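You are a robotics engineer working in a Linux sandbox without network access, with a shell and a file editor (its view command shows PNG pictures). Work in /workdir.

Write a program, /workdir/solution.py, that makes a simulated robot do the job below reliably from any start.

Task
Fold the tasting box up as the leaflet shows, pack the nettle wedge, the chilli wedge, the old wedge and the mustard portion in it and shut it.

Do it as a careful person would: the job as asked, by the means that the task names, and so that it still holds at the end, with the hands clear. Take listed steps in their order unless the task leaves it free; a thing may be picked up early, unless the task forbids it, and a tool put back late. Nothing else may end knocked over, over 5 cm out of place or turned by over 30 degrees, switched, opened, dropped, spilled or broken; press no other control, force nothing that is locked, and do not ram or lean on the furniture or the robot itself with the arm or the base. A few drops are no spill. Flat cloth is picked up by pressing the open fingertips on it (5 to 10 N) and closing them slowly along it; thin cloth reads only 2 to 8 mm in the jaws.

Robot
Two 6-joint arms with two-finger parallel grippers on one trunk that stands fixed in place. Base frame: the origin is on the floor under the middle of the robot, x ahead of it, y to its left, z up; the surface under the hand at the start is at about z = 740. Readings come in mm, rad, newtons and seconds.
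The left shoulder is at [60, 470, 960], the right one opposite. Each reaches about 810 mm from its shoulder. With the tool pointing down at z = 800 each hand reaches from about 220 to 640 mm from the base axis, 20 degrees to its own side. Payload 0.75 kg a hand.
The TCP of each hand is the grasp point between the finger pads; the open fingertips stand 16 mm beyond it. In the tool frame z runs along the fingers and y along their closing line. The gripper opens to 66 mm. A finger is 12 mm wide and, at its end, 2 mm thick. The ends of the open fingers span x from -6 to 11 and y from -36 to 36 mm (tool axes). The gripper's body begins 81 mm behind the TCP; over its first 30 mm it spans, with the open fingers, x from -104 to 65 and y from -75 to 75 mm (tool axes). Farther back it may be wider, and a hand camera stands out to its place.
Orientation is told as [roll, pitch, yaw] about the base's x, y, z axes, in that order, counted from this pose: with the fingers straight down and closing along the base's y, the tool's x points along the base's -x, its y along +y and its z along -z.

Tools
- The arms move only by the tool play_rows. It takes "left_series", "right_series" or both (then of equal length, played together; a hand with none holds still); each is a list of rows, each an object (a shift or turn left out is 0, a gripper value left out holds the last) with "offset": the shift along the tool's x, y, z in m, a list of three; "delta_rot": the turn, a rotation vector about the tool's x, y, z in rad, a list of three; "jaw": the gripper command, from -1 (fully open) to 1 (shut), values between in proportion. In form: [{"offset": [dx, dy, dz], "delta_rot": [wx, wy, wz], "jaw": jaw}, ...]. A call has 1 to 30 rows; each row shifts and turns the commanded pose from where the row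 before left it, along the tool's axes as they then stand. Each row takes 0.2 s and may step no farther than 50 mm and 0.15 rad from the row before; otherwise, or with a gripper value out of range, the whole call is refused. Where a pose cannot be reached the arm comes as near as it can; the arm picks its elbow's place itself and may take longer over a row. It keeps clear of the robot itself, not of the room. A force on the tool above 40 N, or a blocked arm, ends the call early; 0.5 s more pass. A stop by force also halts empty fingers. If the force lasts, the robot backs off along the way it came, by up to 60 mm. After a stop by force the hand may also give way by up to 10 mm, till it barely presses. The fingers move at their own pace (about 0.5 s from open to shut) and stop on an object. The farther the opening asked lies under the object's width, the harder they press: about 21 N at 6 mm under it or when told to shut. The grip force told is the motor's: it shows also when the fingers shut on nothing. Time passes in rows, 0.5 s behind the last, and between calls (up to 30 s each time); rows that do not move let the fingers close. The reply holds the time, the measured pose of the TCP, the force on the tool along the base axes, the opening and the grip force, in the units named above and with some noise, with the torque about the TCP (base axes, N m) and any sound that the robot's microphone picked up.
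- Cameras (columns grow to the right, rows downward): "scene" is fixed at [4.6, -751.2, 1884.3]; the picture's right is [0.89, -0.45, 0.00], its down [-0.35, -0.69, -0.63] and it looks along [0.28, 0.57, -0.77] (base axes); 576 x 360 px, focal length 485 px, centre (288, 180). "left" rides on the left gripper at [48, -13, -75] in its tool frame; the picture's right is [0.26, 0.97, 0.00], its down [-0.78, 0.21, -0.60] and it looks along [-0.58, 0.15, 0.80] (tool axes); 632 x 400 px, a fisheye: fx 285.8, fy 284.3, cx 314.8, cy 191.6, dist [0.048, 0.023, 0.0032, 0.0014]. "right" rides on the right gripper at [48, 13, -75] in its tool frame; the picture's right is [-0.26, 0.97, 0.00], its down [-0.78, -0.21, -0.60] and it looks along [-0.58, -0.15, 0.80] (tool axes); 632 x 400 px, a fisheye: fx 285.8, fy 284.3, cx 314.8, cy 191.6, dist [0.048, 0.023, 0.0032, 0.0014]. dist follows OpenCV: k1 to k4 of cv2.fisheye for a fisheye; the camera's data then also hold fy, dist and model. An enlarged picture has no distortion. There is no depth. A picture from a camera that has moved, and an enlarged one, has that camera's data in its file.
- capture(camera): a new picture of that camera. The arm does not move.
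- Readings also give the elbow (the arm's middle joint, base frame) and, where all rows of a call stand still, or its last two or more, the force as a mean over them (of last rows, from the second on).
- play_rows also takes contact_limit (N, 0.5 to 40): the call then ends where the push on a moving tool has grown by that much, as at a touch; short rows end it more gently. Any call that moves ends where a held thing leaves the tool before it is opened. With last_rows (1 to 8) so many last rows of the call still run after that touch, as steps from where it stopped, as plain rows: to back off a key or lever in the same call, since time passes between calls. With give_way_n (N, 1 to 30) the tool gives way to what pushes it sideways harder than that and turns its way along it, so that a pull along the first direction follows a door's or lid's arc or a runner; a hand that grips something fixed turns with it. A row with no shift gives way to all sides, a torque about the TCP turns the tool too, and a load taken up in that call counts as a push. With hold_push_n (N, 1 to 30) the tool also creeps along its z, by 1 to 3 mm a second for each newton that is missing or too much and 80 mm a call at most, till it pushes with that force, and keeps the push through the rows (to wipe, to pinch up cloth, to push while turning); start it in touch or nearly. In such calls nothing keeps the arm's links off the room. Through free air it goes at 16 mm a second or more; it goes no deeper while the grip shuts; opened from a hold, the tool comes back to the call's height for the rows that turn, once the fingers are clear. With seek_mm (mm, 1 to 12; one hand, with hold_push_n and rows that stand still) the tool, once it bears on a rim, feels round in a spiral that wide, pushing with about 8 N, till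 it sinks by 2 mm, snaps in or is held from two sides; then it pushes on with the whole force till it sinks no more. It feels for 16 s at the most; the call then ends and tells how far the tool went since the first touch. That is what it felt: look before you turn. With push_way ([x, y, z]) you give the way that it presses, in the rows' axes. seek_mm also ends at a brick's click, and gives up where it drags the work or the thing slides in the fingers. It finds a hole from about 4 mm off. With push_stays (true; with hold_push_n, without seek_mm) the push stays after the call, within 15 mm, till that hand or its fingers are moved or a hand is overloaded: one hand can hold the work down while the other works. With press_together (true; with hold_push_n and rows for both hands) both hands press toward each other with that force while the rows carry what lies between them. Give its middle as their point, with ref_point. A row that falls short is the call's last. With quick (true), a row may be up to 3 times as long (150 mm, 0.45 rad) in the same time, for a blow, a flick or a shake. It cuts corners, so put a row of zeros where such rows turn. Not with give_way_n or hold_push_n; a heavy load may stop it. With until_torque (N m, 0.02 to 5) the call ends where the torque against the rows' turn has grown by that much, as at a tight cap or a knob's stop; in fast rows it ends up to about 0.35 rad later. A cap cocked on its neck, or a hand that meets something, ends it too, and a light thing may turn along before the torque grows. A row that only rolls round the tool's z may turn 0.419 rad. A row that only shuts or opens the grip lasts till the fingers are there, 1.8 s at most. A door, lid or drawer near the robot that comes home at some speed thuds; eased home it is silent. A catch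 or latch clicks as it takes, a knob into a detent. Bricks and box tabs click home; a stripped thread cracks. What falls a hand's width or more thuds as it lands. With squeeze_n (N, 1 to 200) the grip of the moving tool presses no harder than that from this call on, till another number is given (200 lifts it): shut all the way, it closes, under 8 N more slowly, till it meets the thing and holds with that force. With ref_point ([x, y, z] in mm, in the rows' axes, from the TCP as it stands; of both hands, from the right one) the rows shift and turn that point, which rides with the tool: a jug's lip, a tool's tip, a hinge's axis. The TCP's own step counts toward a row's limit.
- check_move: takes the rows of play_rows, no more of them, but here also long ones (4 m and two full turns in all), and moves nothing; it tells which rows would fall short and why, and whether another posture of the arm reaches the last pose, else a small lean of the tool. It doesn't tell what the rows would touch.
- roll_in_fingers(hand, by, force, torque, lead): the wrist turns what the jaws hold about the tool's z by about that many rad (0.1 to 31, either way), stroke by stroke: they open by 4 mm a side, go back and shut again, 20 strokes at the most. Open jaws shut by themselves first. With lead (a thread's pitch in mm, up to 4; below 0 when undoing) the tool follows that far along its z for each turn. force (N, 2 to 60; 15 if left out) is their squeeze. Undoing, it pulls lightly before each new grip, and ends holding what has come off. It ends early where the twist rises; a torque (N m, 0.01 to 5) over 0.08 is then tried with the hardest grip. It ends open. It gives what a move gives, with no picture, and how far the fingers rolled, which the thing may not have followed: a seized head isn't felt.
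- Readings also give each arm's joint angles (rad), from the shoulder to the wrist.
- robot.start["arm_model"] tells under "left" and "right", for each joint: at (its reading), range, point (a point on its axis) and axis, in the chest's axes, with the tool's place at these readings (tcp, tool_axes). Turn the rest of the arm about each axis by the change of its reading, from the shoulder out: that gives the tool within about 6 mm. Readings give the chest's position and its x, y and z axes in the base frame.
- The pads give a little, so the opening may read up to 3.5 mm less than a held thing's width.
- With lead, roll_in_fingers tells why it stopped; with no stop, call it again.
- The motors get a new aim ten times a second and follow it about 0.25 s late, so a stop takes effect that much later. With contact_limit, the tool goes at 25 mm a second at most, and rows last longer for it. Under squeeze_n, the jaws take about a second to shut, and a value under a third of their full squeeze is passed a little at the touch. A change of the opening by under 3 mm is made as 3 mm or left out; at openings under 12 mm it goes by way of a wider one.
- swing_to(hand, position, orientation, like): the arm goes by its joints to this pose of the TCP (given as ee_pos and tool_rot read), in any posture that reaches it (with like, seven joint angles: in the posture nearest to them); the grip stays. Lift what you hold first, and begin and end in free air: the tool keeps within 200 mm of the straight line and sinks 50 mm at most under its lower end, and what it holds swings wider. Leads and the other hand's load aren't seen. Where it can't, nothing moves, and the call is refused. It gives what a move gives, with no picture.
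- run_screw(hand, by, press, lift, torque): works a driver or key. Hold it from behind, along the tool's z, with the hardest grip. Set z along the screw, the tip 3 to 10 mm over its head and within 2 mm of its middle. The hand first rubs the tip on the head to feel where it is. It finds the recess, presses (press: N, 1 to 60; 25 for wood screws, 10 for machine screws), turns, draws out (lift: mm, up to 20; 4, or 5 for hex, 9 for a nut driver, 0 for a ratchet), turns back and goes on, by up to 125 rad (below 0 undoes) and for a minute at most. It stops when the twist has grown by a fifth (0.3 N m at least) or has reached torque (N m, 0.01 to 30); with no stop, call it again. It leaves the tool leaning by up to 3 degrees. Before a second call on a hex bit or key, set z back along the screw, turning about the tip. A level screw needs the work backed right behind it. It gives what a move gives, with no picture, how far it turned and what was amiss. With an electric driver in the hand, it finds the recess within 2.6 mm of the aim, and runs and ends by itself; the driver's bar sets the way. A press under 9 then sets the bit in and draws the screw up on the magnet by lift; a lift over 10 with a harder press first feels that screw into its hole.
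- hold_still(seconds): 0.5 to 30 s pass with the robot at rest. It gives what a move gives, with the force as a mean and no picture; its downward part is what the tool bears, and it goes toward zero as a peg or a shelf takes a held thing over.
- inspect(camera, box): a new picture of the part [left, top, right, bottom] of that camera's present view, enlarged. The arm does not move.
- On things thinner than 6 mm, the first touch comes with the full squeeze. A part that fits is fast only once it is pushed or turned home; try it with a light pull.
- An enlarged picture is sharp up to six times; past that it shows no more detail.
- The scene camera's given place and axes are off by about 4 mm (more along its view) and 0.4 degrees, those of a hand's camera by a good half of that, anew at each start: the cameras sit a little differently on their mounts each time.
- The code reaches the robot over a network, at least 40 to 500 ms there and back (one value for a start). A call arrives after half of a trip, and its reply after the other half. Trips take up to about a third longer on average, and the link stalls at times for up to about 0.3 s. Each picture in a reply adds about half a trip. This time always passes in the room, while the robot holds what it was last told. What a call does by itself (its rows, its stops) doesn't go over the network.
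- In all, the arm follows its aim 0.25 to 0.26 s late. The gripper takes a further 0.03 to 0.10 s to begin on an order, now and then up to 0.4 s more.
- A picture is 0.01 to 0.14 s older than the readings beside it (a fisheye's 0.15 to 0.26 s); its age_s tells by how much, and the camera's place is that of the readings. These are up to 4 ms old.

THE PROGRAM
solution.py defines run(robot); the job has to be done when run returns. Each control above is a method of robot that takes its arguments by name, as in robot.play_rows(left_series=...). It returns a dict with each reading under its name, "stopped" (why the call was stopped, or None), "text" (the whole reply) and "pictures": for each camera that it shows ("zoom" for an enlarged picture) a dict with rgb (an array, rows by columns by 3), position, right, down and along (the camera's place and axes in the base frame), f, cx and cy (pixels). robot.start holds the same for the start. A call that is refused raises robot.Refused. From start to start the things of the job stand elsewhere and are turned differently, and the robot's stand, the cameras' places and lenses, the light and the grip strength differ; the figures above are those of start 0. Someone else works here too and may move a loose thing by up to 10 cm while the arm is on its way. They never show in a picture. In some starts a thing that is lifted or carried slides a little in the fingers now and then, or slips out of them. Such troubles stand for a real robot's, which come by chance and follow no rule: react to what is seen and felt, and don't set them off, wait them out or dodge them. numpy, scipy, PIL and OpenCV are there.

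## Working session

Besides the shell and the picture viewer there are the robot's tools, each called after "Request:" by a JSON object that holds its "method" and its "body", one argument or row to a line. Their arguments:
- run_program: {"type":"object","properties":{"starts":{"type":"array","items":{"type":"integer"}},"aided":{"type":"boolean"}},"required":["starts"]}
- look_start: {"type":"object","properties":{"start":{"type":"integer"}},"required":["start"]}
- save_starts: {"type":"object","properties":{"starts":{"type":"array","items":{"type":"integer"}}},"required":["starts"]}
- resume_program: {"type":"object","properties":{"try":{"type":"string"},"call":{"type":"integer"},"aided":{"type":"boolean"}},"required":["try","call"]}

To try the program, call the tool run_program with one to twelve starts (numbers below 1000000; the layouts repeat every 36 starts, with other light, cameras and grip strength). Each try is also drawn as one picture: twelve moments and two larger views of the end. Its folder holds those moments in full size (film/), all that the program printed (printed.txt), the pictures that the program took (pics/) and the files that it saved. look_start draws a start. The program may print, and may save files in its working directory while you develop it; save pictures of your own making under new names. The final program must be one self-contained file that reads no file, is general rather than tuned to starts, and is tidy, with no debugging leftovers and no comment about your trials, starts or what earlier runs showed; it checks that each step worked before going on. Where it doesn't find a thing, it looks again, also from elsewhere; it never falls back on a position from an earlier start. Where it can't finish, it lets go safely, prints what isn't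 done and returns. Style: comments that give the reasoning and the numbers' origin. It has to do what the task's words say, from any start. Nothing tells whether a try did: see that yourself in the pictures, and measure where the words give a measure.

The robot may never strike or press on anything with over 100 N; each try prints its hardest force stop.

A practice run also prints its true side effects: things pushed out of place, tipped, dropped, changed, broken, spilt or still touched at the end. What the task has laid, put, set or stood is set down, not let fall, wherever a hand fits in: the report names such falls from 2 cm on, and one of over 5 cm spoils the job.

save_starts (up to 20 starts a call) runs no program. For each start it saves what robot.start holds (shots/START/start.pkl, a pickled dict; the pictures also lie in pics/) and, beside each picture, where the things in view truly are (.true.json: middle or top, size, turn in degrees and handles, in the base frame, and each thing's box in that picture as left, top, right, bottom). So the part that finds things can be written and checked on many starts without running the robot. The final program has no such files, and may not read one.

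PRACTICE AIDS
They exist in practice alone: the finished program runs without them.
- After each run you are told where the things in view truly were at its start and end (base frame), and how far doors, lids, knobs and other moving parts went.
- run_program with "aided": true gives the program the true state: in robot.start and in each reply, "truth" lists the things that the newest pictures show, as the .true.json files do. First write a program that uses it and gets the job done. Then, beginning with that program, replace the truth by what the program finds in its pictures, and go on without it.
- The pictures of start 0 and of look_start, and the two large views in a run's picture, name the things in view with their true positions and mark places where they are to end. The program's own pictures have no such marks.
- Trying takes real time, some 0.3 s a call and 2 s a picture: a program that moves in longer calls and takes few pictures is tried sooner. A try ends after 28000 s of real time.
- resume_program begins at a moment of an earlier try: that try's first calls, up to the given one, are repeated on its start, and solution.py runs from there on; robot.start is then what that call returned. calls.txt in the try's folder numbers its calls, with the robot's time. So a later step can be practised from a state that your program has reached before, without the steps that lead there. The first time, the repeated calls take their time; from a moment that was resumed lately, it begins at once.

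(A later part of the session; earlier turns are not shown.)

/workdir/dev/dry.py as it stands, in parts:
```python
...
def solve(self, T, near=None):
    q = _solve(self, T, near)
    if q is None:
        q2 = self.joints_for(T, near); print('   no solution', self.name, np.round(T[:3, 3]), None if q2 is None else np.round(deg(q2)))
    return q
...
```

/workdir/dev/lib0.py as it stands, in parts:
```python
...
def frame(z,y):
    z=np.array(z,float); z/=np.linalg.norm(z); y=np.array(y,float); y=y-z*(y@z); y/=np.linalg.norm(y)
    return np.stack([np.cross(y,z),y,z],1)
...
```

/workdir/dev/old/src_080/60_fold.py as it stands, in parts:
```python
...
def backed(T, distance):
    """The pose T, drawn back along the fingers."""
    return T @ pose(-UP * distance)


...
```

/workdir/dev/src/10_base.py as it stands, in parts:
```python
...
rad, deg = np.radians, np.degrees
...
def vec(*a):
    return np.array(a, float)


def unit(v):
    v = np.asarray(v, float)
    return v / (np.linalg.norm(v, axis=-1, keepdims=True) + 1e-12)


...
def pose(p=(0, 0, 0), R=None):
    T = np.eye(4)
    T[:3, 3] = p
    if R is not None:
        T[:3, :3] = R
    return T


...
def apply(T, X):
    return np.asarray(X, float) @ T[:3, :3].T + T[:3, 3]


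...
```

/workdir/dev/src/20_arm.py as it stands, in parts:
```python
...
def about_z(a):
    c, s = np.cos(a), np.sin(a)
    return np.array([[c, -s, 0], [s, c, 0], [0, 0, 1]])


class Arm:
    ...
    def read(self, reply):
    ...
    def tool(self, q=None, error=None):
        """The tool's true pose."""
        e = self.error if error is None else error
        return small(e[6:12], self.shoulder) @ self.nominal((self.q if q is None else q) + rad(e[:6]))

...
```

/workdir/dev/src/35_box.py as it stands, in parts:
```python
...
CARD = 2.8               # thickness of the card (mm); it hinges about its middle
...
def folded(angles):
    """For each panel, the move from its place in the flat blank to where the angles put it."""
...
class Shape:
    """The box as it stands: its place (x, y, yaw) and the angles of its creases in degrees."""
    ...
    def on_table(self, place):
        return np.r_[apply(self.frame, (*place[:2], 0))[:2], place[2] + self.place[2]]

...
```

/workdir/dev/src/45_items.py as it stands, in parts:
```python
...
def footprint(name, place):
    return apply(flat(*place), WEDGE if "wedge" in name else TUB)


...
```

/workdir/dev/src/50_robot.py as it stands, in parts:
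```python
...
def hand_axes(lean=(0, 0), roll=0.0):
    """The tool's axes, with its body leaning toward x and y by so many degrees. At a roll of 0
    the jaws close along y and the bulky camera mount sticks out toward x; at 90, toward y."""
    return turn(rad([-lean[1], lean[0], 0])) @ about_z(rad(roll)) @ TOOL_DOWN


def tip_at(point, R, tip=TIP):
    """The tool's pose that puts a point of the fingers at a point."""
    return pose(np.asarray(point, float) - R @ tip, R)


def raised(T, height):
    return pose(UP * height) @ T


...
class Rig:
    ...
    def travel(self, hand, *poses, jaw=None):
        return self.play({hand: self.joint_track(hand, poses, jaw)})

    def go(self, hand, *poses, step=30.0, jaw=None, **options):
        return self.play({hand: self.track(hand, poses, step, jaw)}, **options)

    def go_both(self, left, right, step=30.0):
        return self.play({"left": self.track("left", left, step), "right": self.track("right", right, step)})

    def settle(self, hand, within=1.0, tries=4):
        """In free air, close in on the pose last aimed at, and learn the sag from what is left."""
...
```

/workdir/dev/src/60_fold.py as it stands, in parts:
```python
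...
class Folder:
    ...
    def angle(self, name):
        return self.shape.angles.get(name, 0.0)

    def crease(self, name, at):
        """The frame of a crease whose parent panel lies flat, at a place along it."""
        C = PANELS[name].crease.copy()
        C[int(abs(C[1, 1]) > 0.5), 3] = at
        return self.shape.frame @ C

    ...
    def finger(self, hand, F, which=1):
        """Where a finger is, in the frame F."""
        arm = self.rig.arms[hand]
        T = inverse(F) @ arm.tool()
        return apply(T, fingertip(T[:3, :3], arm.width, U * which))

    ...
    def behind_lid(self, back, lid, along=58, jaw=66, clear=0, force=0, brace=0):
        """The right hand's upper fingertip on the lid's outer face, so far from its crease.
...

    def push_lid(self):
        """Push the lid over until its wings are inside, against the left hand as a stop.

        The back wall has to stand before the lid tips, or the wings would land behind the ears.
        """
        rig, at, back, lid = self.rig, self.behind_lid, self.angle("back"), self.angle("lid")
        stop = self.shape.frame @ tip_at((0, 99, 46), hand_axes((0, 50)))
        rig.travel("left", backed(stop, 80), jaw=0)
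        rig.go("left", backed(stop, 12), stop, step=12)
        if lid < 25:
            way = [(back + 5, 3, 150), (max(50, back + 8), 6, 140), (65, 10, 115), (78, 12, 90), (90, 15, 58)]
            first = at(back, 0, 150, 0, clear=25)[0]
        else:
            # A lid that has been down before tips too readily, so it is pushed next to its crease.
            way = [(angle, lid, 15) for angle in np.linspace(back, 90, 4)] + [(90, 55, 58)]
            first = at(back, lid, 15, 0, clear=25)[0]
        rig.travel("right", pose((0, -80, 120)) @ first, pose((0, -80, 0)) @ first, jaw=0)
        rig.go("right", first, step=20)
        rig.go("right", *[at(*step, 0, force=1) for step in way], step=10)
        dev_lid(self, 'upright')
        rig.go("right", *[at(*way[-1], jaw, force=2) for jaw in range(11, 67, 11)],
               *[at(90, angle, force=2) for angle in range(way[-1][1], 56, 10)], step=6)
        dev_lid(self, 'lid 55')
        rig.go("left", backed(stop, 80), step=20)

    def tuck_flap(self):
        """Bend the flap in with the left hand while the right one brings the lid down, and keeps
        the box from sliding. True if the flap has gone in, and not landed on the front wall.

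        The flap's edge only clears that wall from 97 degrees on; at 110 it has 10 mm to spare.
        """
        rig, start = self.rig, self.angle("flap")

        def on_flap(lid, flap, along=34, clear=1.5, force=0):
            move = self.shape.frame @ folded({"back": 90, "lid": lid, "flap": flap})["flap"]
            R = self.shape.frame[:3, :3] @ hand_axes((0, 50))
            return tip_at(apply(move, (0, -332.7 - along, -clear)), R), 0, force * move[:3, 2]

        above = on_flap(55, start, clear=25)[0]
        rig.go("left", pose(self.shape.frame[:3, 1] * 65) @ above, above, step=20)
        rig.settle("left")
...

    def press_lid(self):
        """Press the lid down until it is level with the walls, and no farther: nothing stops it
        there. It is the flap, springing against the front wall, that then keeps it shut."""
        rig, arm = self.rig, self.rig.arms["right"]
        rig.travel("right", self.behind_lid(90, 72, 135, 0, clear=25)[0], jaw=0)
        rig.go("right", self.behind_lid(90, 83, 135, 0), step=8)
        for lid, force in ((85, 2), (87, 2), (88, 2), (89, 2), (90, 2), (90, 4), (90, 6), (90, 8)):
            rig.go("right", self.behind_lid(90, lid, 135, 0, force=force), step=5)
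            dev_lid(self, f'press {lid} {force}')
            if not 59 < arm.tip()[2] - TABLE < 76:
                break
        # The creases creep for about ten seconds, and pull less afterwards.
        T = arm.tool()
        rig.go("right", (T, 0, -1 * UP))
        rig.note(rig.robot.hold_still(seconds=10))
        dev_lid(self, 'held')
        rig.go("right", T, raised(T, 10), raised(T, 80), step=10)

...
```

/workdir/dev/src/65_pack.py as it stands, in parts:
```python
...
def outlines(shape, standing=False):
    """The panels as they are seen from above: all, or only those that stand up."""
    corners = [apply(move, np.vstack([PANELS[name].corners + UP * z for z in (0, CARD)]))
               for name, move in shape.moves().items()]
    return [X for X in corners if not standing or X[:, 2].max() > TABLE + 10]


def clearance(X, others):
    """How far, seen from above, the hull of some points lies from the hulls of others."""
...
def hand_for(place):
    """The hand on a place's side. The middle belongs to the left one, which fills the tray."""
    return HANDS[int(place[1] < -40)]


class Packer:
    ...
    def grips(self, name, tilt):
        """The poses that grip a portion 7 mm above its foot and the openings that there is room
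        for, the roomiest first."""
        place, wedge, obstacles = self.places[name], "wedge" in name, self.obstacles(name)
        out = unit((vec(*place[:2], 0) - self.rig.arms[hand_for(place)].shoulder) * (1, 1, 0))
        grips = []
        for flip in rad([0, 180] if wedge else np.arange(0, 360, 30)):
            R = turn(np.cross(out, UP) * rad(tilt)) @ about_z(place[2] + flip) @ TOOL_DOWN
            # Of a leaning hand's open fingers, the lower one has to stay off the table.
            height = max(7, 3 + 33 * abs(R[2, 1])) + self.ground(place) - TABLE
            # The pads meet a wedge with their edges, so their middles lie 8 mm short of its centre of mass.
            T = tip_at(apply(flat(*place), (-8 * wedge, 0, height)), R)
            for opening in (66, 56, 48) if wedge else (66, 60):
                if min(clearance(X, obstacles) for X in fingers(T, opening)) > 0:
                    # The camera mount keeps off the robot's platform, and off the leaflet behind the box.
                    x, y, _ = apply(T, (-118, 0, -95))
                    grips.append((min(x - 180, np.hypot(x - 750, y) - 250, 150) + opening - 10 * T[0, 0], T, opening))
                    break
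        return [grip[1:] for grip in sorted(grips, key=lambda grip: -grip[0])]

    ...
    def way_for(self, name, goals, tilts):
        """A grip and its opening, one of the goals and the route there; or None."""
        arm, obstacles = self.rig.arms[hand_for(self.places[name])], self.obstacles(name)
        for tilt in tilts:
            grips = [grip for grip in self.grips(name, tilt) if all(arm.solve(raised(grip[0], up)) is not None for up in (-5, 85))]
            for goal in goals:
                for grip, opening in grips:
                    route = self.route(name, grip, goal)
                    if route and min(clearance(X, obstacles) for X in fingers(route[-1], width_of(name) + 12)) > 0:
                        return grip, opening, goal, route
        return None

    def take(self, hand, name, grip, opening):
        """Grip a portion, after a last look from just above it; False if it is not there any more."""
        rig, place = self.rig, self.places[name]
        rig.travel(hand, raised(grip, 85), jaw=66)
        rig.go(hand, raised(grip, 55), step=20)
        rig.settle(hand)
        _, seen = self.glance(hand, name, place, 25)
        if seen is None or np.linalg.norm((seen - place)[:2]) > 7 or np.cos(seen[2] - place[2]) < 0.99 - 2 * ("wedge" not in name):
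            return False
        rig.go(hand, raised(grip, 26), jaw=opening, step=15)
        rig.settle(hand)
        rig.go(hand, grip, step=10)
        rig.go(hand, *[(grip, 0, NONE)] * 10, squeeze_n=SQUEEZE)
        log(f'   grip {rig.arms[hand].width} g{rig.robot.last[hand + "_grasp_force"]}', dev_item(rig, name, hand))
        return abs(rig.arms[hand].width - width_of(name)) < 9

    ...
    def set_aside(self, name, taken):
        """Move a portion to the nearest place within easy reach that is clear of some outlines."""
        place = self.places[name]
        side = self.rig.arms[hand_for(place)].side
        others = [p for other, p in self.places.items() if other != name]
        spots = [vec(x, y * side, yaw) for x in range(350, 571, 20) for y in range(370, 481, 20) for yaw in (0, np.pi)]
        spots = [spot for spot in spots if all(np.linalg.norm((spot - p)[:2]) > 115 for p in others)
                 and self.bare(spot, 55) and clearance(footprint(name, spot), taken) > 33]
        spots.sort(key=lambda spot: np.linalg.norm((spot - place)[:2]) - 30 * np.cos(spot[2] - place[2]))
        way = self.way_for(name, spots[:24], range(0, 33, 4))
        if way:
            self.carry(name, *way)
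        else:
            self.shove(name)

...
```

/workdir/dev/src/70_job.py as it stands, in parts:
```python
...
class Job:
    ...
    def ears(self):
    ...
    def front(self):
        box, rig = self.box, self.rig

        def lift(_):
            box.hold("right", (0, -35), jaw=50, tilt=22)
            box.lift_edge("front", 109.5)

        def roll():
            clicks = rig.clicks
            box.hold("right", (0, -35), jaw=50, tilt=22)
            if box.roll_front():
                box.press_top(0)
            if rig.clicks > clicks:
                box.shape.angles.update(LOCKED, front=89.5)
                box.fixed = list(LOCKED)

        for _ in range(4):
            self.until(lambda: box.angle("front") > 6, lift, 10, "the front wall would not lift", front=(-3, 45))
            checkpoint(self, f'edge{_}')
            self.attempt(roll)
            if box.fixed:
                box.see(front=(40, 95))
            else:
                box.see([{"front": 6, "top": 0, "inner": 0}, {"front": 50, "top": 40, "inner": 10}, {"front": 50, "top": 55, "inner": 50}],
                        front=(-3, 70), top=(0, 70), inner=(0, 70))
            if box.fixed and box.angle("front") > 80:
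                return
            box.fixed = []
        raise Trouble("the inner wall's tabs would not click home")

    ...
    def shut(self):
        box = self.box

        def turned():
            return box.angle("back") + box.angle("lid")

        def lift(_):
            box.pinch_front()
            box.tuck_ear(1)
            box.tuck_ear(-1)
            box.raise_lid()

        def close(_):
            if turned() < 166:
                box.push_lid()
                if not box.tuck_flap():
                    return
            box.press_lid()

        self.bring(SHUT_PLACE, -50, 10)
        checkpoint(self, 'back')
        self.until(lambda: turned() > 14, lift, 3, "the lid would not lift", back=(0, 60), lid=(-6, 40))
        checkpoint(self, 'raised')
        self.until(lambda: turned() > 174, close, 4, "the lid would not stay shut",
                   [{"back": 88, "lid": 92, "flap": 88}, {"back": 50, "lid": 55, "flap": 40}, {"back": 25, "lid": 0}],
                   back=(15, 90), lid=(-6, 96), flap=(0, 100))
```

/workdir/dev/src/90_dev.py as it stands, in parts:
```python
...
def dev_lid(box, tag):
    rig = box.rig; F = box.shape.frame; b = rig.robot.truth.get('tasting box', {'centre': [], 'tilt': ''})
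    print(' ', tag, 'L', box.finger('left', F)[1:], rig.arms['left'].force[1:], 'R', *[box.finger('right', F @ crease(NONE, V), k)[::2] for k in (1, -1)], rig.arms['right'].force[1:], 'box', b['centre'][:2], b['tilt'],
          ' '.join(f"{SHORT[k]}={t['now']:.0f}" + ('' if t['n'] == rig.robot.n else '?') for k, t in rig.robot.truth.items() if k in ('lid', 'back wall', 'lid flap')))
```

```bash
cd /workdir; cat dev/exp/d2.py dev/dry.py; cat dev/src/45_items.py; grep -h -B3 "lost" runs/08[0-7]*/log.txt | grep -E "grip" | grep -v "tip \[7[12]" | head -30
```

```text
import time
def run(robot):
    base = {**LOCKED, 'front': 90, 'near side': 90, 'far side': 90, 'near back ear': 92, 'far back ear': 92}
    f = fresh((350, 210, 0), base); p = Packer(f); f.middle = -110; f.fixed = list(LOCKED)
    Arm.solve = _solve
    rng = np.random.default_rng(0)
    Packer.take = lambda s, hand, name, grip, opening: (s.rig.travel(hand, raised(grip, 85), jaw=66), s.rig.go(hand, grip), setattr(s.rig.arms[hand], 'jaw', width_of(name)), True)[-1]
    Packer.locate = lambda s, name: (s.rig.make_way(hand_for(s.places[name])), s.places[name])[1]
    Packer.bare = lambda *a: True
    global log, dev_item
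    log = lambda *a: None; dev_item = lambda *a: ''
    _c = Packer.carry
    def carry(s, name, grip, opening, goal, route):
        print('  ', name[:3], hand_for(s.places[name])[0], (s.places[name] * (1, 1, 57.3)).round(), '->', (goal * (1, 1, 57.3)).round(), 'tilt', round(deg(np.arccos(min(1, -grip[2, 2])))), len(route)); return _c(s, name, grip, opening, goal, route)
    Packer.carry = carry
    T = pickle.load(open('/workdir/dev/alltruth.pkl', 'rb'))
    for k in eval(os.environ.get('K', 'range(6)')):
        p.places = {}
        for n in PORTIONS:
            t = T[k][n]; y = rad(t['yaw']); p.places[n] = vec(t['centre'][0] + 12.5 * np.cos(y) * ('wedge' in n), t['centre'][1] + 12.5 * np.sin(y) * ('wedge' in n), y)
        print('layout', k); t0 = time.time()
        f.shape = Shape((400, 60, 0), base); p.views = [1]
        try:
            p.clear([np.vstack(x) for x in zip(*[outlines(Shape(q, base)) for q in np.linspace((400, 60, 0), (350, 210, 0), 5)[1:]])])
            f.shape = Shape((350 + rng.uniform(-8, 8), 210 + rng.uniform(-8, 8), rng.uniform(-.03, .03)), base); f.rig.devB = f.shape.frame
            for n in PORTIONS: p.pack(n)
        except Trouble as e: print('TROUBLE', e)
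        print('  cpu', round(time.time() - t0))
"""python3 dev/dry.py dev/exp/eN.py : runs the experiment's motions without the robot"""
import sys
exec(open('/workdir/dev/load.py').read())
LIM = {}
def _dry(self, tracks, **o):
    for h, t in tracks.items():
        a = self.arms[h]
        for s in t:
            r = a.row(*s)
            if np.linalg.norm(r['offset']) > 0.05 or np.linalg.norm(r['delta_rot']) > 0.15: print('ROW TOO LONG call', self.robot.n + 1, h, (np.array(r['offset']) * 1000).round(), (np.array(r['delta_rot']) * 1000).round())
            lo, hi = LIM.get(h, (s[0], s[0])); LIM[h] = (np.minimum(lo, s[0]), np.maximum(hi, s[0]))
        a.q = a.aim; a.width = a.width if a.jaw is None else max(a.jaw, 50 if a.jaw == 0 and getattr(self, 'wide0', 1) else 0)
    self.robot.n += 1; self.time = getattr(self, 'time', 0) + 0.7 + 0.2 * max(map(len, tracks.values()))
    return {'text': '', 'stopped': None}
_play = _dry
Rig.note = lambda s, r: r
Tap.hold_still = lambda s, **k: {}
dev_note = snap = shot = checkpoint = lambda *a, **k: None
AFTER = []
def _see(self, **ranges):
    self.withdraw()
    for k, (lo, hi) in ranges.items():
        k = k.replace('_', ' '); self.shape.angles[k] = -20 if 'ear' in k and lo < -30 and hi < 50 else 18 if hi < 60 else 88
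    self.rig.devB, self.rig.devang = self.shape.frame, self.shape.angles
Folder.see = _see
def fresh(place=(400, 60, 0), angles={}):
    rig = Rig.__new__(Rig); st_ = pickle.load(open('/workdir/shots/33/start.pkl', 'rb')); _R.start = st_; Rig.__init__(rig, Tap(_R))
    for h in HANDS: a = rig.arms[h]; a.q = a.solve(rig.rest_pose(h)); a.restart(a.nominal(a.q), a.q)
    f = Folder(rig, Shape(place, angles)); rig.devB, rig.devang = f.shape.frame, f.shape.angles; return f
_solve = Arm.solve
def solve(self, T, near=None):
    q = _solve(self, T, near)
    if q is None:
        q2 = self.joints_for(T, near); print('   no solution', self.name, np.round(T[:3, 3]), None if q2 is None else np.round(deg(q2)))
    return q
Arm.solve = solve
exec(open(sys.argv[1]).read())
try:
    if len(sys.argv) > 2: exec(sys.argv[2])
    else: run(_R)
finally:
    for h, (lo, hi) in LIM.items(): print(h, np.round(deg(lo)), np.round(deg(hi)))


# ---------------------------------------------------------------------------------------------
# Finding the portions in pictures
# ---------------------------------------------------------------------------------------------
# A wedge is a sector 83 mm long and 53 mm wide, the mustard a tub of 53 mm; all are 24 mm high.
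# A portion's frame has its origin under its centre of mass, and x toward a wedge's rind.

PORTIONS = ("nettle wedge", "chilli wedge", "old wedge", "mustard portion")
HIGH = 24.0
APEX = 54.0              # from a wedge's point to its centre of mass


def ring(angles, radius, height, x=0):
    return np.stack([x + radius * np.cos(angles), radius * np.sin(angles), np.full(len(angles), height)], 1)


WEDGE = np.vstack([np.vstack([(-APEX, 0, z), ring(rad(np.linspace(-18.6, 18.6, 5)), radius, z, -APEX)])
                   for radius, z in ((81, HIGH), (83, HIGH - 4), (83, 0))])
TUB = np.vstack([ring(rad(np.arange(0, 360, 15)), radius, z) for radius, z in ((26.5, HIGH), (22, 0))])


def silhouette(solid, yaw, eye, spacing):
    """The outline of a solid as it is seen from the eye, on the plane of its top: evenly spaced
    points, and which of 24 ways their normals point."""
    X = solid @ about_z(yaw).T
    X = eye + (X - eye) * ((eye[2] - HIGH) / (eye[2] - X[:, 2:]))
    hull = cv2.convexHull(X[:, :2].astype(np.float32))[:, 0].astype(float)
    edges = np.roll(hull, -1, 0) - hull
    ends = np.r_[0, np.cumsum(np.linalg.norm(edges, axis=1))]
    s = np.arange(spacing / 2, ends[-1], spacing)
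    i = np.searchsorted(ends, s) - 1
    ways = np.round(np.arctan2(-edges[i, 0], edges[i, 1]) / rad(15)).astype(int) % 24
    return hull[i] + unit(edges[i]) * (s - ends[i])[:, None], ways


class Plan:
    """A view laid onto the plane of the portions' tops, within `span` mm of a place, with maps
    of how sharp an edge faces each of 24 ways and has bare table or card beyond it."""

    MARGIN = 110         # the longest way from a wedge's middle to its outline in a slanting view

    def __init__(self, view, centre, span, cell, ground):
        self.view, self.cell, self.pad = view, cell, int(self.MARGIN / cell)
        self.top = ground + HIGH
        self.x, self.y = (c + cell * np.arange(-int(s / cell) - self.pad, int(s / cell) + self.pad + 1)
                          for c, s in zip(centre, np.broadcast_to(span, 2)))
        X = np.stack(np.broadcast_arrays(self.x[:, None], self.y, self.top), -1)
        px = view.project(X)
        shows = view.unhidden(X.reshape(-1, 3)).reshape(X.shape[:2]) | (view.mount is None)
        # Shadows and glare change the light softly, and the hue hardly at all.
        layers = [view.sample(image, px) for image in (view.hue[..., 0], view.hue[..., 1], 0.4 * view.light)]
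        bare = shows & ((view.sample(view.green, px) > 0.5) | (view.sample(view.card, px) > 0.65) & (ground > TABLE))
        blur = max(1.0, np.linalg.norm(view.T[:3, 3] - X[len(X) // 2, X.shape[1] // 2]) / view.lens["f"] / cell * 0.6)
        slopes = np.nan_to_num(np.gradient(cv2.GaussianBlur(np.stack(layers, -1), (0, 0), blur), axis=(0, 1)))
        self.edges = []
        for way in rad(np.arange(0, 360, 15)):
            n = vec(np.cos(way), np.sin(way))
            across, along = (np.linalg.norm(np.tensordot(d, slopes, 1), axis=-1) for d in (n, n[::-1] * (1, -1)))
            beyond = np.roll(bare, -np.round(n * (2 * blur + 3 / cell)).astype(int), (0, 1))
            sharp = np.maximum(across - along, 0) * blur
            self.edges.append((sharp / (sharp + 0.025) * beyond).astype(np.float32))

    def best(self, solid, yaws, rows, columns):
        """The best score and place of a solid with its middle in the given ranges of cells."""
        eye = self.view.T[:3, 3] - (self.x[sum(rows) // 2], self.y[sum(columns) // 2], self.top - HIGH)
        best = (0.0, None)
        for yaw in yaws:
            points, ways = silhouette(solid, yaw, eye, 2.5 * self.cell)
            cells = np.clip(np.round(points / self.cell).astype(int), -self.pad, self.pad)
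            score = sum(self.edges[way][rows[0] + i:rows[1] + i, columns[0] + j:columns[1] + j]
                        for (i, j), way in zip(cells, ways)) / len(ways)
            i, j = np.unravel_index(score.argmax(), score.shape)
            if score[i, j] > best[0]:
                best = (score[i, j], vec(self.x[rows[0] + i], self.y[columns[0] + j], yaw))
        return best

    def tiles(self, size):
        """The area in parts so small that a solid looks alike all over each."""
        cuts = [np.linspace(self.pad, len(a) - self.pad, int((len(a) - 2 * self.pad) * self.cell / size) + 2).astype(int)
                for a in (self.x, self.y)]
        return [(rows, columns) for rows in zip(cuts[0], cuts[0][1:]) for columns in zip(cuts[1], cuts[1][1:])]


def kind_of(view, solid, place, ground):
    """Which portion a matched outline is, by the colour of its top beside the label; or None."""
    spots = (ring(rad(np.arange(0, 360, 15)), 21, HIGH) if solid is TUB else
             np.array([(x, y * (x + APEX), HIGH) for x in np.arange(-36, -17, 3.0) for y in (-0.15, 0, 0.15)]))
    px = view.project(apply(flat(*place), spots) + UP * (ground - TABLE))
    red, blue, light = (np.median(np.nan_to_num(view.sample(image, px)))
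                        for image in (view.hue[..., 0], view.hue[..., 1], view.light - view.table_light))
    if solid is TUB:
        return "mustard portion" if red > -0.12 and red - blue > 0.3 else None
    if red > 0.25:
        return "chilli wedge"
    if red < -0.15:
        return "nettle wedge" if blue < -0.27 else None       # the table is a bluer green
    return "old wedge" if red - blue < 0.25 and light > -0.3 else None


def portions_in(view, centre, span, ground=TABLE):
    """The portions within `span` mm of a place, as (score, name, place), the surest first.

    A portion in full view scores 0.55 to 0.9; edges that only happen to fit score up to 0.4.
    """
    plan, found = Plan(view, centre, span, 2.5, ground), []
    rough = [(*plan.best(solid, yaws, *tile), solid) for tile in plan.tiles(50)
             for solid, yaws in ((WEDGE, rad(np.arange(0, 360, 8))), (TUB, [0]))]
    for score, place, solid in sorted(rough, key=lambda match: -match[0]):
        if score < 0.36 or any(np.linalg.norm(place[:2] - other[:2]) < 35 for _, _, other in found):
            continue
        plan = Plan(view, place[:2], 6, 1.0, ground)
        turns = rad(np.arange(-9, 10, 1.5)) if solid is WEDGE else np.zeros(1)
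        fine, place = plan.best(solid, place[2] + turns, *plan.tiles(50)[0])
        if fine > 0.3:
            found.append(((score + fine) / 2, kind_of(view, solid, place, ground), place))
    return [match for match in found if match[1]]


def footprint(name, place):
    return apply(flat(*place), WEDGE if "wedge" in name else TUB)


def width_of(name):
    """What the jaws read on a portion (mm)."""
    return 34 if "wedge" in name else 50
   grip 35.2 g3.8 tip [ 649.6 -287.3  745.3] true [648.0, -295.0, 752.0] y108.0 t0
   grip 34.3 g4.3 tip [ 540.3 -287.6  749.1] true [540.0, -294.0, 753.0] y111.0 t5
   grip 33.1 g3.7 tip [ 583.1 -425.7  744. ] true [578.0, -427.0, 752.0] y-113.0 t0
   grip 33.8 g6.9 tip [357.  486.1 746.6] true [361.0, 481.0, 752.0] y129.0 t0
   grip 34.9 g6.0 tip [353.2 418.6 747.1] true [356.0, 412.0, 752.0] y110.0 t0
   grip 31.0 g4.1 tip [ 642.6 -238.8  744.5] true [639.0, -245.0, 753.0] y-48.0 t4
   grip 35.9 g5.1 tip [620.  380.2 742.5] true [631.0, 373.0, 752.0] y144.0 t0
   grip 32.4 g4.1 tip [644.4 305.8 740.8] true [641.0, 308.0, 752.0] y8.0 t0
   grip 31.3 g3.4 tip [659.9 307.8 740.9] true [658.0, 310.0, 752.0] y-4.0 t0
   grip 29.9 g3.8 tip [ 641.3 -237.6  744.2] true [640.0, -245.0, 753.0] y-48.0 t5
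   grip 32.8 g4.4 tip [ 586.3 -169.4  743.6] true [584.0, -174.0, 752.0] y-14.0 t180
   grip 32.1 g4.4 tip [483.9 518.2 745.1] true [484.0, 515.0, 752.0] y5.0 t0
   grip 34.9 g6.3 tip [352.6   6.  747.8] true [353.0, -1.0, 755.0] y89.0 t0
   grip 33.0 g3.5 tip [ 546.3 -402.9  747.4] true [549.0, -405.0, 752.0] y-162.0 t0
   grip 36.2 g4.4 tip [346.8   7.3 745. ] true [348.0, 1.0, 755.0] y89.0 t0
```

```bash
cd /workdir; python3 - <<'EOF'
import pickle, numpy as np
d = pickle.load(open('dev/alltruth.pkl','rb'))
for k in sorted(d):
    t = {x['name']: x for x in d[k]} if isinstance(d[k], list) else d[k]
    row = []
    for n in ('nettle wedge','chilli wedge','old wedge','mustard portion'):
        if n in t:
            c = t[n]['centre']; r = np.hypot(c[0]-60, abs(c[1])-470)
            row.append(f"{n[:3]}({c[0]:.0f},{c[1]:.0f},y{t[n]['yaw']:.0f}) r{r:.0f}{'*' if r>600 else ' '}")
    print(k, ' '.join(row))
EOF
grep -h -A1 "grip " runs/08[4-7]*/log.txt | grep -A1 -E "tip \[ ?6[4-9][0-9]|tip \[ ?7" | cut -c1-120 | grep -v "^--" | head -40
```

```text
0 net(540,332,y-100) r499  chi(288,472,y-60) r228  old(564,-279,y-173) r539  mus(281,-340,y-65) r256 
1 net(583,299,y155) r550  chi(424,317,y64) r395  old(571,-379,y147) r519  mus(407,-346,y40) r368 
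2 net(455,498,y-49) r396  chi(593,379,y-173) r541  old(676,-387,y58) r622* mus(359,-387,y-62) r310 
3 net(562,390,y-35) r508  chi(410,439,y139) r351  old(377,-422,y-114) r321  mus(697,-453,y-32) r637*
4 net(566,489,y43) r506  chi(397,421,y-165) r341  old(619,-325,y-54) r577  mus(343,-352,y61) r307 
5 net(531,407,y111) r475  chi(425,424,y-98) r368  old(579,-427,y-113) r521  mus(431,-330,y-5) r397 
6 net(486,273,y7) r469  chi(300,385,y-33) r255  old(345,-456,y77) r285  mus(485,-396,y-85) r431 
7 net(667,384,y-165) r613* chi(451,410,y-143) r396  old(529,-438,y9) r470  mus(418,-361,y89) r374 
8 net(663,301,y140) r626* chi(471,360,y60) r425  old(567,-344,y134) r522  mus(404,-506,y100) r346 
9 net(592,401,y-31) r536  chi(604,296,y-35) r571  old(444,-470,y-2) r384  mus(340,-370,y-17) r297 
10 net(483,387,y-156) r431  chi(387,391,y85) r336  old(611,-428,y-108) r553  mus(367,-367,y53) r324 
11 net(508,486,y119) r448  chi(360,481,y129) r300  old(640,-240,y-45) r624* mus(326,-333,y-83) r299 
12 net(631,374,y144) r579  chi(477,384,y13) r426  old(637,-422,y125) r579  mus(459,-405,y-174) r404 
13 net(641,305,y8) r604* chi(595,455,y-127) r535  old(450,-440,y29) r391  mus(578,-346,y-155) r533 
14 net(637,342,y44) r591  chi(366,346,y-72) r330  old(591,-335,y-16) r548  mus(565,-430,y162) r507 
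15 net(606,357,y92) r558  chi(437,357,y36) r394  old(628,-344,y-23) r582  mus(424,-311,y-35) r397 
16 net(553,407,y50) r497  chi(323,316,y-81) r305  old(634,-353,y119) r586  mus(409,-389,y-67) r358 
17 net(576,305,y-167) r542  chi(359,374,y-44) r314  old(469,-383,y156) r418  mus(621,-387,y162) r567 
18 net(517,313,y-172) r483  chi(385,392,y17) r334  old(648,-414,y-50) r591  mus(492,-418,y136) r435 
19 net(682,226,y-159) r668* chi(482,326,y-71) r446  old(643,-499,y60) r584  mus(409,-524,y114) r353 
20 net(487,437,y-114) r428  chi(728,390,y87) r673* old(590,-376,y6) r538  mus(294,-316,y75) r280 
21 net(477,370,y145) r429  chi(322,412,y-116) r268  old(557,-402,y85) r502  mus(464,-352,y117) r421 
22 net(528,422,y-173) r470  chi(402,361,y80) r359  old(619,-557,y26) r566  mus(504,-433,y155) r446 
23 net(540,306,y-150) r507  chi(485,514,y5) r427  old(548,-404,y-163) r492  mus(634,-253,y-159) r614*
24 net(374,329,y-11) r344  chi(559,446,y-155) r500  old(553,-306,y161) r520  mus(423,-426,y114) r366 
25 net(624,346,y-57) r577  chi(331,430,y141) r274  old(455,-441,y132) r396  mus(441,-308,y134) r414 
26 net(409,360,y163) r366  chi(619,441,y-132) r560  old(666,-356,y-15) r617* mus(378,-384,y-161) r329 
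27 net(473,410,y52) r417  chi(343,433,y-23) r285  old(393,-406,y-77) r339  mus(315,-362,y91) r277 
28 net(547,342,y-67) r504  chi(399,474,y-75) r339  old(571,-259,y139) r553  mus(597,-462,y82) r537 
29 net(661,315,y61) r621* chi(322,460,y-44) r262  old(563,-494,y117) r504  mus(290,-351,y29) r259 
30 net(514,293,y116) r487  chi(323,368,y-86) r282  old(503,-454,y125) r443  mus(337,-445,y21) r278 
31 net(572,450,y12) r512  chi(445,492,y-47) r386  old(317,-275,y-65) r323  mus(363,-468,y-114) r303 
32 net(560,416,y114) r503  chi(331,406,y42) r278  old(394,-336,y-78) r360  mus(546,-282,y40) r521 
33 net(610,443,y-72) r551  chi(277,322,y-84) r263  old(648,-295,y108) r613* mus(619,-426,y146) r561 
34 net(554,429,y-11) r496  chi(437,359,y164) r393  old(643,-465,y-121) r583  mus(536,-506,y140) r477 
35 net(637,322,y-68) r596  chi(415,367,y-54) r370  old(514,-415,y-31) r457  mus(311,-373,y-89) r269 
   grip 34.3 g3.4 tip [661.  387.2 743. ] true [665.0, 386.0, 752.0] y-167.0 t0
   carried 34.3 tip [575.8 369.7 777.7] true [580.0, 368.0, 787.0] y180.0 t1
   grip 36.2 g3.9 tip [656.7 297.3 741.2] true [661.0, 298.0, 752.0] y143.0 t0
   carried 36.2 tip [578.7 428.9 775.6] true [583.0, 432.0, 786.0] y-178.0 t0
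   grip 31.0 g4.1 tip [ 642.6 -238.8  744.5] true [639.0, -245.0, 753.0] y-48.0 t4
   call 590 play_rows [] stopped in row 15 (right hand): the held thing left the tool; the commanded pose is now the mea
   grip 32.4 g4.1 tip [644.4 305.8 740.8] true [641.0, 308.0, 752.0] y8.0 t0
   call 462 play_rows [] stopped in row 5 (left hand): the held thing left the tool; the commanded pose is now the measu
   grip 31.3 g3.4 tip [659.9 307.8 740.9] true [658.0, 310.0, 752.0] y-4.0 t0
   call 492 play_rows [] stopped in row 11 (left hand): the held thing left the tool; the commanded pose is now the meas
   grip 29.9 g3.8 tip [ 641.3 -237.6  744.2] true [640.0, -245.0, 753.0] y-48.0 t5
   call 589 play_rows [] stopped in row 9 (right hand): the held thing left the tool; the commanded pose is now the meas
   grip 32.1 g5.6 tip [ 649.8 -412.   739.9] true [647.0, -415.0, 752.0] y-50.0 t0
   carried 32.1 tip [350.7  25.7 779.5] true [350.0, 24.0, 792.0] y-91.0 t0
   grip 32.7 g5.7 tip [684.4 227.  749.8] true [678.0, 226.0, 752.0] y-165.0 t2
   carried 32.0 tip [578.4 470.  787.4] true [572.0, 470.0, 789.0] y176.0 t5
   grip 32.0 g4.1 tip [ 647.2 -493.9  744.2] true [638.0, -495.0, 752.0] y59.0 t0
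   carried 32.0 tip [361.5  22.6 782.2] true [357.0, 23.0, 790.0] y-92.0 t1
   grip 37.9 g4.5 tip [723.1 392.9 752.4] true [726.0, 391.0, 752.0] y87.0 t0
   call 533 play_rows [] stopped in row 4 (left hand): the held thing left the tool; the commanded pose is now the measu
   grip 36.6 g5.3 tip [722.5 393.1 752.9] true [726.0, 392.0, 752.0] y85.0 t0
   call 560 play_rows [] stopped in row 4 (left hand): the held thing left the tool; the commanded pose is now the measu
   grip 37.8 g3.9 tip [721.5 397.2 752.7] true [724.0, 395.0, 752.0] y81.0 t0
   call 587 play_rows [] stopped in row 4 (left hand): the held thing left the tool; the commanded pose is now the measu
   grip 37.1 g2.9 tip [719.7 399.4 752.8] true [722.0, 398.0, 752.0] y79.0 t0
   call 614 play_rows [] stopped in row 4 (left hand): the held thing left the tool; the commanded pose is now the measu
   grip 35.7 g4.0 tip [716.7 400.8 750.8] true [719.0, 401.0, 752.0] y75.0 t1
   call 638 play_rows [] stopped in row 3 (left hand): the held thing left the tool; the commanded pose is now the measu
   grip 35.4 g5.3 tip [714.2 405.9 752.8] true [716.0, 405.0, 752.0] y73.0 t0
   call 661 play_rows [] stopped in row 4 (left hand): the held thing left the tool; the commanded pose is now the measu
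   grip 34.7 g3.5 tip [715.  407.8 751.9] true [718.0, 408.0, 752.0] y65.0 t1
   call 686 play_rows [] stopped in row 4 (left hand): the held thing left the tool; the commanded pose is now the measu
   grip 34.7 g4.5 tip [717.8 408.8 750.4] true [720.0, 410.0, 752.0] y62.0 t0
   call 712 play_rows [] stopped in row 4 (left hand): the held thing left the tool; the commanded pose is now the measu
   grip 35.5 g4.6 tip [717.1 413.4 748.1] true [719.0, 414.0, 752.0] y58.0 t0
   call 739 play_rows [] stopped in row 4 (left hand): the held thing left the tool; the commanded pose is now the measu
   grip 34.6 g4.8 tip [715.3 415.3 748.1] true [718.0, 417.0, 752.0] y52.0 t0
   call 761 play_rows [] stopped in row 4 (left hand): the held thing left the tool; the commanded pose is now the measu
   grip 35.8 g3.8 tip [716.9 421.2 747.5] true [718.0, 421.0, 752.0] y50.0 t0
   call 788 play_rows [] stopped in row 3 (left hand): the held thing left the tool; the commanded pose is now the measu
```

```bash
cd /workdir; python3 - <<'EOF'
import re
p='dev/src/60_fold.py'; s=open(p).read()
a=s.index("    def push_lid(self):"); b=s.index("    def press_lid(self):")
new='''    def push_lid(self):
        """Push the lid over until its wings are inside, against the left hand as a stop.

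        The back wall has to stand before the lid tips, or the wings would land behind the ears.
        """
        rig, at, back = self.rig, self.behind_lid, self.angle("back")
        stop = self.shape.frame @ tip_at((0, 99, 46), hand_axes((0, 50)))
        rig.travel("left", backed(stop, 80), jaw=0)
        rig.go("left", backed(stop, 12), stop, step=12)
        if self.angle("lid") < 25:
            first, jaw = at(back, 0, 150, 0, clear=25)[0], 0
            way = [at(*step, 0, force=1) for step in (
                (back + 5, 3, 150), (max(50, back + 8), 6, 140), (65, 10, 115), (78, 12, 90), (90, 15, 58))]
            way += [at(90, 15, 58, wide, force=2) for wide in range(11, 67, 11)] + [at(90, 25, force=2)]
        else:
            # A lid that has been down before tips too readily, so the lower finger pushes the wall.
            first, jaw = pose((0, -85, -12)) @ at(90, 35)[0], 66
            way = [pose((0, -35, -10)) @ at(90, 35)[0]]
        rig.travel("right", pose((0, -60, 120)) @ first, pose((0, -60, 0)) @ first, jaw=jaw)
        rig.go("right", first, step=20)
        rig.go("right", *way, *[at(90, angle, force=2) for angle in (35, 45, 55)], step=8)
        dev_lid(self, 'lid 55')
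        rig.go("left", backed(stop, 80), step=20)

    def feel_lid(self):
        """The lid's angle, by the right hand's upper finger. The lower one, on the back wall,
        tells how far the box has slid."""
        F = self.shape.frame @ crease((0, -96.5, 0), V)
        (v, _, z), slid = self.finger("right", F, 1), max(self.finger("right", F, -1)[0] + 2, 0)
        self.shape = Shape(self.shape.on_table((0, slid, 0)), self.shape.angles)
        return deg(np.arctan2(v - slid - CARD / 2, z - 53 - CARD / 2)) + 1.5

    def tuck_flap(self):
        """Bend the flap in with the left hand while the right one brings the lid down, and keeps
        the box from sliding. True if the flap has gone in, and not landed on the front wall.

        The flap's edge passes that wall's top with the lid at 75 degrees. It only clears it from
        97 degrees on; at 112 it has 11 mm to spare. As it moves 3 mm for each degree of the lid,
        the left finger goes by the angle felt, or it would slip off the edge.
        """
        rig, start, lid = self.rig, self.angle("flap"), self.feel_lid()

        def on_flap(lid, flap, clear=1.5, force=0):
            move = self.shape.frame @ folded({"back": 90, "lid": lid, "flap": flap})["flap"]
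            R = self.shape.frame[:3, :3] @ hand_axes((0, 50))
            return tip_at(apply(move, (0, -332.7 - 24, -clear)), R), 0, force * move[:3, 2]

        above = on_flap(lid, start, clear=25)[0]
        rig.go("left", pose(self.shape.frame[:3, 1] * 65) @ above, above, step=20)
        rig.settle("left")
        rig.go("left", *[on_flap(lid, flap) for flap in np.linspace(start, max(start, 70), 4)], step=8)
        force, last = 3.0, 0.0
        for _ in range(16):
            last, lid = lid, self.feel_lid()
            dev_lid(self, f'felt {lid:.0f} f{force:.0f}')
            if lid > 78.5:
                break
            force = np.clip(force + 0.8 * (last + 3.5 - lid), 3, 15)
            brace = np.clip((lid - 45) / 4, 1, 4)
            flap = np.interp(lid + 4, (55, 70), (75, 112))
            rig.go_both([on_flap(min(lid + 4, 81), flap, force=brace)],
                        [self.behind_lid(90, lid + 5, force=force, brace=brace)], step=5)
        else:
            # The lid goes up again first, so that the flap does not spring out under its push.
            rig.go("right", self.behind_lid(90, 45), step=8)
        T = rig.arms["left"].tool()
        rig.go("left", backed(T, 15), backed(T, 80), step=10)
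        dev_lid(self, 'left off')
        # A flap on top of the wall bears 19 N before it buckles, and gets a third of this force.
        for force in np.linspace(force, 15, 4) if lid > 78.5 else ():
            if self.feel_lid() > 82.5:
                break
            rig.go("right", self.behind_lid(90, 85, force=force, brace=2), step=5)
            dev_lid(self, f'down {force:.0f}')
        inside, T = self.feel_lid() > 82.5, rig.arms["right"].tool()
        rig.go("right", T, backed(T, 8), backed(T, 70), step=10)
        dev_lid(self, 'off')
        return inside

'''
s=s[:a]+new+s[b:]
open(p,'w').write(s)

p='dev/src/70_job.py'; s=open(p).read()
s=s.replace('''            if box.fixed and box.angle("front") > 80:
                return
''','''            # A wall that is not locked springs back to 50 degrees; a locked one may read 10 too low.
            if box.fixed and box.angle("front") > 70:
                box.shape.angles["front"] = 89.5
                return
''')
s=s.replace('''[{"back": 88, "lid": 92, "flap": 88}, {"back": 50, "lid": 55, "flap": 40}, {"back": 25, "lid": 0}],''','''[{"back": 88, "lid": 92, "flap": 88}, {"back": 82, "lid": 58, "flap": 45},
                    {"back": 50, "lid": 52, "flap": 45}, {"back": 25, "lid": 0}],''')
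open(p,'w').write(s)

p='dev/src/65_pack.py'; s=open(p).read()
s=s.replace('''        """The poses that grip a portion 7 mm above its foot and the openings that there is room
        for, the roomiest first."""
        place, wedge, obstacles = self.places[name], "wedge" in name, self.obstacles(name)
        out = unit((vec(*place[:2], 0) - self.rig.arms[hand_for(place)].shoulder) * (1, 1, 0))
        grips = []
''','''        """The poses within reach that grip a portion 7 mm above its foot, and the openings that
        there is room for, the roomiest first. The hand leans toward its shoulder by `tilt`."""
        place, wedge, obstacles = self.places[name], "wedge" in name, self.obstacles(name)
        arm, grips = self.rig.arms[hand_for(place)], []
        out = unit((place - arm.shoulder) * (1, 1, 0))
''')
s=s.replace('''            for opening in (66, 56, 48) if wedge else (66, 60):
''','''            if any(arm.solve(raised(T, up)) is None for up in (-5, 85)):
                continue
            for opening in (66, 56, 48) if wedge else (66, 60):
''')
s=s.replace('''        arm, obstacles = self.rig.arms[hand_for(self.places[name])], self.obstacles(name)
        for tilt in tilts:
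            grips = [grip for grip in self.grips(name, tilt) if all(arm.solve(raised(grip[0], up)) is not None for up in (-5, 85))]
''','''        obstacles = self.obstacles(name)
        for tilt in tilts:
            # Lifted between jaws that are askew, a portion twists out of them.
            grips = [grip for grip in self.grips(name, tilt) if abs(grip[0][2, 1]) < 0.15]
''')
s=s.replace('''    def take(self, hand, name, grip, opening):''','''    def way_nearer(self, name):
        """Like way_for, but it drags a portion that lies far out over the table toward the arm."""
        place, obstacles = self.places[name], outlines(self.folder.shape) + self.obstacles(name)
        back = (self.rig.arms[hand_for(place)].shoulder - place) * (1, 1, 0)
        shifts = [about_z(rad(swerve)) @ unit(back) * far for far in (110, 70, 40) for swerve in (0, 25, -25, 50, -50)]
        for shift in shifts if np.linalg.norm(back) > 560 else ():
            if clearance(np.vstack([footprint(name, place + shift * s) for s in (0.3, 1)]), obstacles) > 12:
                for tilt in range(0, 41, 4):
                    for grip, opening in self.grips(name, tilt):
                        return grip, opening, place + shift, [pose(shift * s) @ grip for s in np.linspace(0, 1, 9)]
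        return None

    def take(self, hand, name, grip, opening):''')
s=s.replace('''        way = self.way_for(name, spots[:24], range(0, 33, 4))
''','''        way = self.way_for(name, spots[:24], range(0, 33, 4)) or self.way_nearer(name)
''')
open(p,'w').write(s)
EOF
K='[2,7,8,11,13,19,20,23,26,29,33,35]' timeout 550 python3 dev/dry.py dev/exp/d2.py 2>&1 | cut -c1-160 | grep -v "^   !!" | tail -130
```

```text
   net l [463. 489. -49.] -> [347.  16.  88.] tilt 0 43
   net l [347.  16.  88.] -> [396. 248.  43.] tilt 0 17
   chi l [ 581.  377. -173.] -> [347.  16.  88.] tilt 0 35
   chi l [347.  16.  88.] -> [311. 250. 133.] tilt 0 17
   old r [ 683. -376.   58.] -> [346.  -9. -92.] tilt 8 36
   old l [346.  -9. -92.] -> [393. 163. -47.] tilt 0 17
   mus r [ 359. -387.  -62.] -> [347.  16. -62.] tilt 0 22
   mus l [347.  16. -62.] -> [309. 165. -62.] tilt 0 14
  cpu 12
layout 7
   net l [ 655.  381. -165.] -> [347.  25.  91.] tilt 4 52
   net l [347.  25.  91.] -> [384. 258.  46.] tilt 0 17
   chi l [ 441.  402. -143.] -> [347.  25.  91.] tilt 0 38
   chi l [347.  25.  91.] -> [299. 256. 136.] tilt 0 17
   old r [ 541. -436.    9.] -> [347.  25. -89.] tilt 0 28
   old l [347.  25. -89.] -> [386. 174. -44.] tilt 0 16
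   mus r [ 418. -361.   89.] -> [347.  25.  89.] tilt 0 21
   mus l [347.  25.  89.] -> [301. 172.  89.] tilt 0 14
  cpu 10
layout 8
   chi l [477. 371.  60.] -> [470. 370.   0.] tilt 0 8
   net l [653. 309. 140.] -> [352.  24.  90.] tilt 8 32
   net l [352.  24.  90.] -> [394. 256.  45.] tilt 0 17
   chi l [470. 370.   0.] -> [352.  24.  90.] tilt 0 33
   chi l [352.  24.  90.] -> [309. 256. 135.] tilt 0 17
   old r [ 558. -335.  134.] -> [352.  24. -90.] tilt 0 26
   old l [352.  24. -90.] -> [394. 171. -45.] tilt 0 16
   mus r [ 404. -506.  100.] -> [352.  24. 100.] tilt 0 28
   mus l [352.  24. 100.] -> [309. 171. 100.] tilt 0 14
  cpu 11
layout 11
   net l [502. 497. 119.] -> [351.  25.  88.] tilt 0 34
   net l [351.  25.  88.] -> [401. 256.  43.] tilt 0 17
   chi l [352. 491. 129.] -> [351.  25.  88.] tilt 0 41
   chi l [351.  25.  88.] -> [316. 259. 133.] tilt 0 17
   old r [ 649. -249.  -45.] -> [ 546. -288.  -45.] tilt 12 9
   old r [ 546. -288.  -45.] -> [351.  25. -92.] tilt 0 22
   old l [351.  25. -92.] -> [398. 171. -47.] tilt 0 16
   mus r [ 326. -333.  -83.] -> [351.  25. -83.] tilt 0 20
   mus l [351.  25. -83.] -> [313. 174. -83.] tilt 0 14
  cpu 12
layout 13
   net l [653. 307.   8.] -> [490. 370.   0.] tilt 4 12
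   net l [490. 370.   0.] -> [358.  13.  91.] tilt 0 34
   net l [358.  13.  91.] -> [398. 246.  46.] tilt 0 17
   chi l [ 587.  445. -127.] -> [358.  13.  91.] tilt 0 43
   chi l [358.  13.  91.] -> [313. 244. 136.] tilt 0 17
   old r [ 461. -434.   29.] -> [358.  13. -89.] tilt 0 26
   old l [358.  13. -89.] -> [399. 161. -44.] tilt 0 16
   mus r [ 578. -346. -155.] -> [ 358.   13. -155.] tilt 0 24
   mus l [ 358.   13. -155.] -> [ 314.  160. -155.] tilt 0 14
  cpu 12
layout 19
   chi l [486. 314. -71.] -> [490. 370.   0.] tilt 0 27
   net l [ 670.  222. -159.] -> [ 568.  263. -159.] tilt 20 9
   net l [ 568.  263. -159.] -> [345.  26.  90.] tilt 0 41
   net l [345.  26.  90.] -> [387. 258.  45.] tilt 0 17
   chi l [490. 370.   0.] -> [345.  26.  90.] tilt 0 32
   chi l [345.  26.  90.] -> [302. 258. 135.] tilt 0 17
   old r [ 649. -488.   60.] -> [345.  26. -90.] tilt 0 37
   old l [345.  26. -90.] -> [387. 173. -45.] tilt 0 16
   mus r [ 409. -524.  114.] -> [345.  26. 114.] tilt 0 29
   mus l [345.  26. 114.] -> [302. 173. 114.] tilt 0 14
  cpu 14
layout 20
   mus r [ 294. -316.   75.] -> [ 350. -370.    0.] tilt 0 10
   net l [ 482.  426. -114.] -> [341.  19.  88.] tilt 0 41
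   net l [341.  19.  88.] -> [390. 250.  43.] tilt 0 17
   chi l [729. 402.  87.] -> [619. 414.  87.] tilt 24 9
   chi l [619. 414.  87.] -> [341.  19.  88.] tilt 0 32
   chi l [341.  19.  88.] -> [306. 252. 133.] tilt 0 17
   old r [ 602. -375.    6.] -> [341.  19. -92.] tilt 0 28
   old l [341.  19. -92.] -> [388. 165. -47.] tilt 0 16
   mus r [ 350. -370.    0.] -> [341.  19.   0.] tilt 0 21
   mus l [341.  19.   0.] -> [303. 168.   0.] tilt 0 14
  cpu 14
layout 23
   net l [ 529.  300. -150.] -> [346.  23.  91.] tilt 0 42
   net l [346.  23.  91.] -> [386. 256.  46.] tilt 0 17
   chi l [497. 515.   5.] -> [346.  23.  91.] tilt 0 38
   chi l [346.  23.  91.] -> [301. 255. 136.] tilt 0 17
   old r [ 536. -408. -163.] -> [346.  23. -90.] tilt 0 26
   old l [346.  23. -90.] -> [387. 171. -44.] tilt 0 16
   mus r [ 634. -253. -159.] -> [ 346.   23. -159.] tilt 8 24
   mus l [ 346.   23. -159.] -> [ 302.  170. -159.] tilt 0 14
  cpu 12
layout 26
   net l [397. 364. 163.] -> [358.  18.  92.] tilt 0 35
   net l [358.  18.  92.] -> [393. 252.  47.] tilt 0 17
   chi l [ 611.  432. -132.] -> [358.  18.  92.] tilt 0 42
   chi l [358.  18.  92.] -> [308. 249. 137.] tilt 0 17
   old r [ 678. -359.  -15.] -> [358.  18. -88.] tilt 8 31
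   old l [358.  18. -88.] -> [396. 167. -43.] tilt 0 16
   mus r [ 378. -384. -161.] -> [ 358.   18. -161.] tilt 0 22
   mus l [ 358.   18. -161.] -> [ 311.  164. -161.] tilt 0 14
  cpu 11
layout 29
   net l [667. 326.  61.] -> [359.  23.  91.] tilt 8 31
   net l [359.  23.  91.] -> [400. 256.  46.] tilt 0 17
   chi l [331. 451. -44.] -> [359.  23.  91.] tilt 0 47
   chi l [359.  23.  91.] -> [315. 255. 136.] tilt 0 17
   old r [ 557. -483.  117.] -> [359.  23. -89.] tilt 0 32
   old l [359.  23. -89.] -> [401. 171. -44.] tilt 0 16
   mus r [ 290. -351.   29.] -> [359.  23.  29.] tilt 0 21
   mus l [359.  23.  29.] -> [316. 170.  29.] tilt 0 14
  cpu 11
layout 33
   chi l [278. 310. -84.] -> [350. 370.   0.] tilt 0 11
   net l [614. 431. -72.] -> [349.  18.  89.] tilt 0 48
   net l [349.  18.  89.] -> [396. 250.  44.] tilt 0 17
   chi l [350. 370.   0.] -> [349.  18.  89.] tilt 0 40
   chi l [349.  18.  89.] -> [312. 252. 134.] tilt 0 17
   old r [ 644. -283.  108.] -> [349.  18. -91.] tilt 8 29
   old l [349.  18. -91.] -> [395. 165. -46.] tilt 0 16
   mus r [ 619. -426.  146.] -> [349.  18. 146.] tilt 0 30
   mus l [349.  18. 146.] -> [310. 167. 146.] tilt 0 13
  cpu 12
layout 35
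   chi l [422. 357. -54.] -> [430. 370.   0.] tilt 0 28
   net l [642. 310. -68.] -> [351.  20.  89.] tilt 4 40
   net l [351.  20.  89.] -> [396. 252.  44.] tilt 0 17
   chi l [430. 370.   0.] -> [351.  20.  89.] tilt 0 36
   chi l [351.  20.  89.] -> [312. 253. 134.] tilt 0 17
   old r [ 525. -421.  -31.] -> [351.  20. -91.] tilt 0 26
   old l [351.  20. -91.] -> [395. 167. -46.] tilt 0 16
   mus r [ 311. -373.  -89.] -> [351.  20. -89.] tilt 0 21
   mus l [351.  20. -89.] -> [311. 168. -89.] tilt 0 14
  cpu 12
left [ -60.  -12.   26.  -14.   26. -173.] [  6.  68. 139.   9.  90. 168.]
right [ -9. -12.  27. -10.  25. -63.] [ 62.  67. 140.  10.  95. 164.]
```

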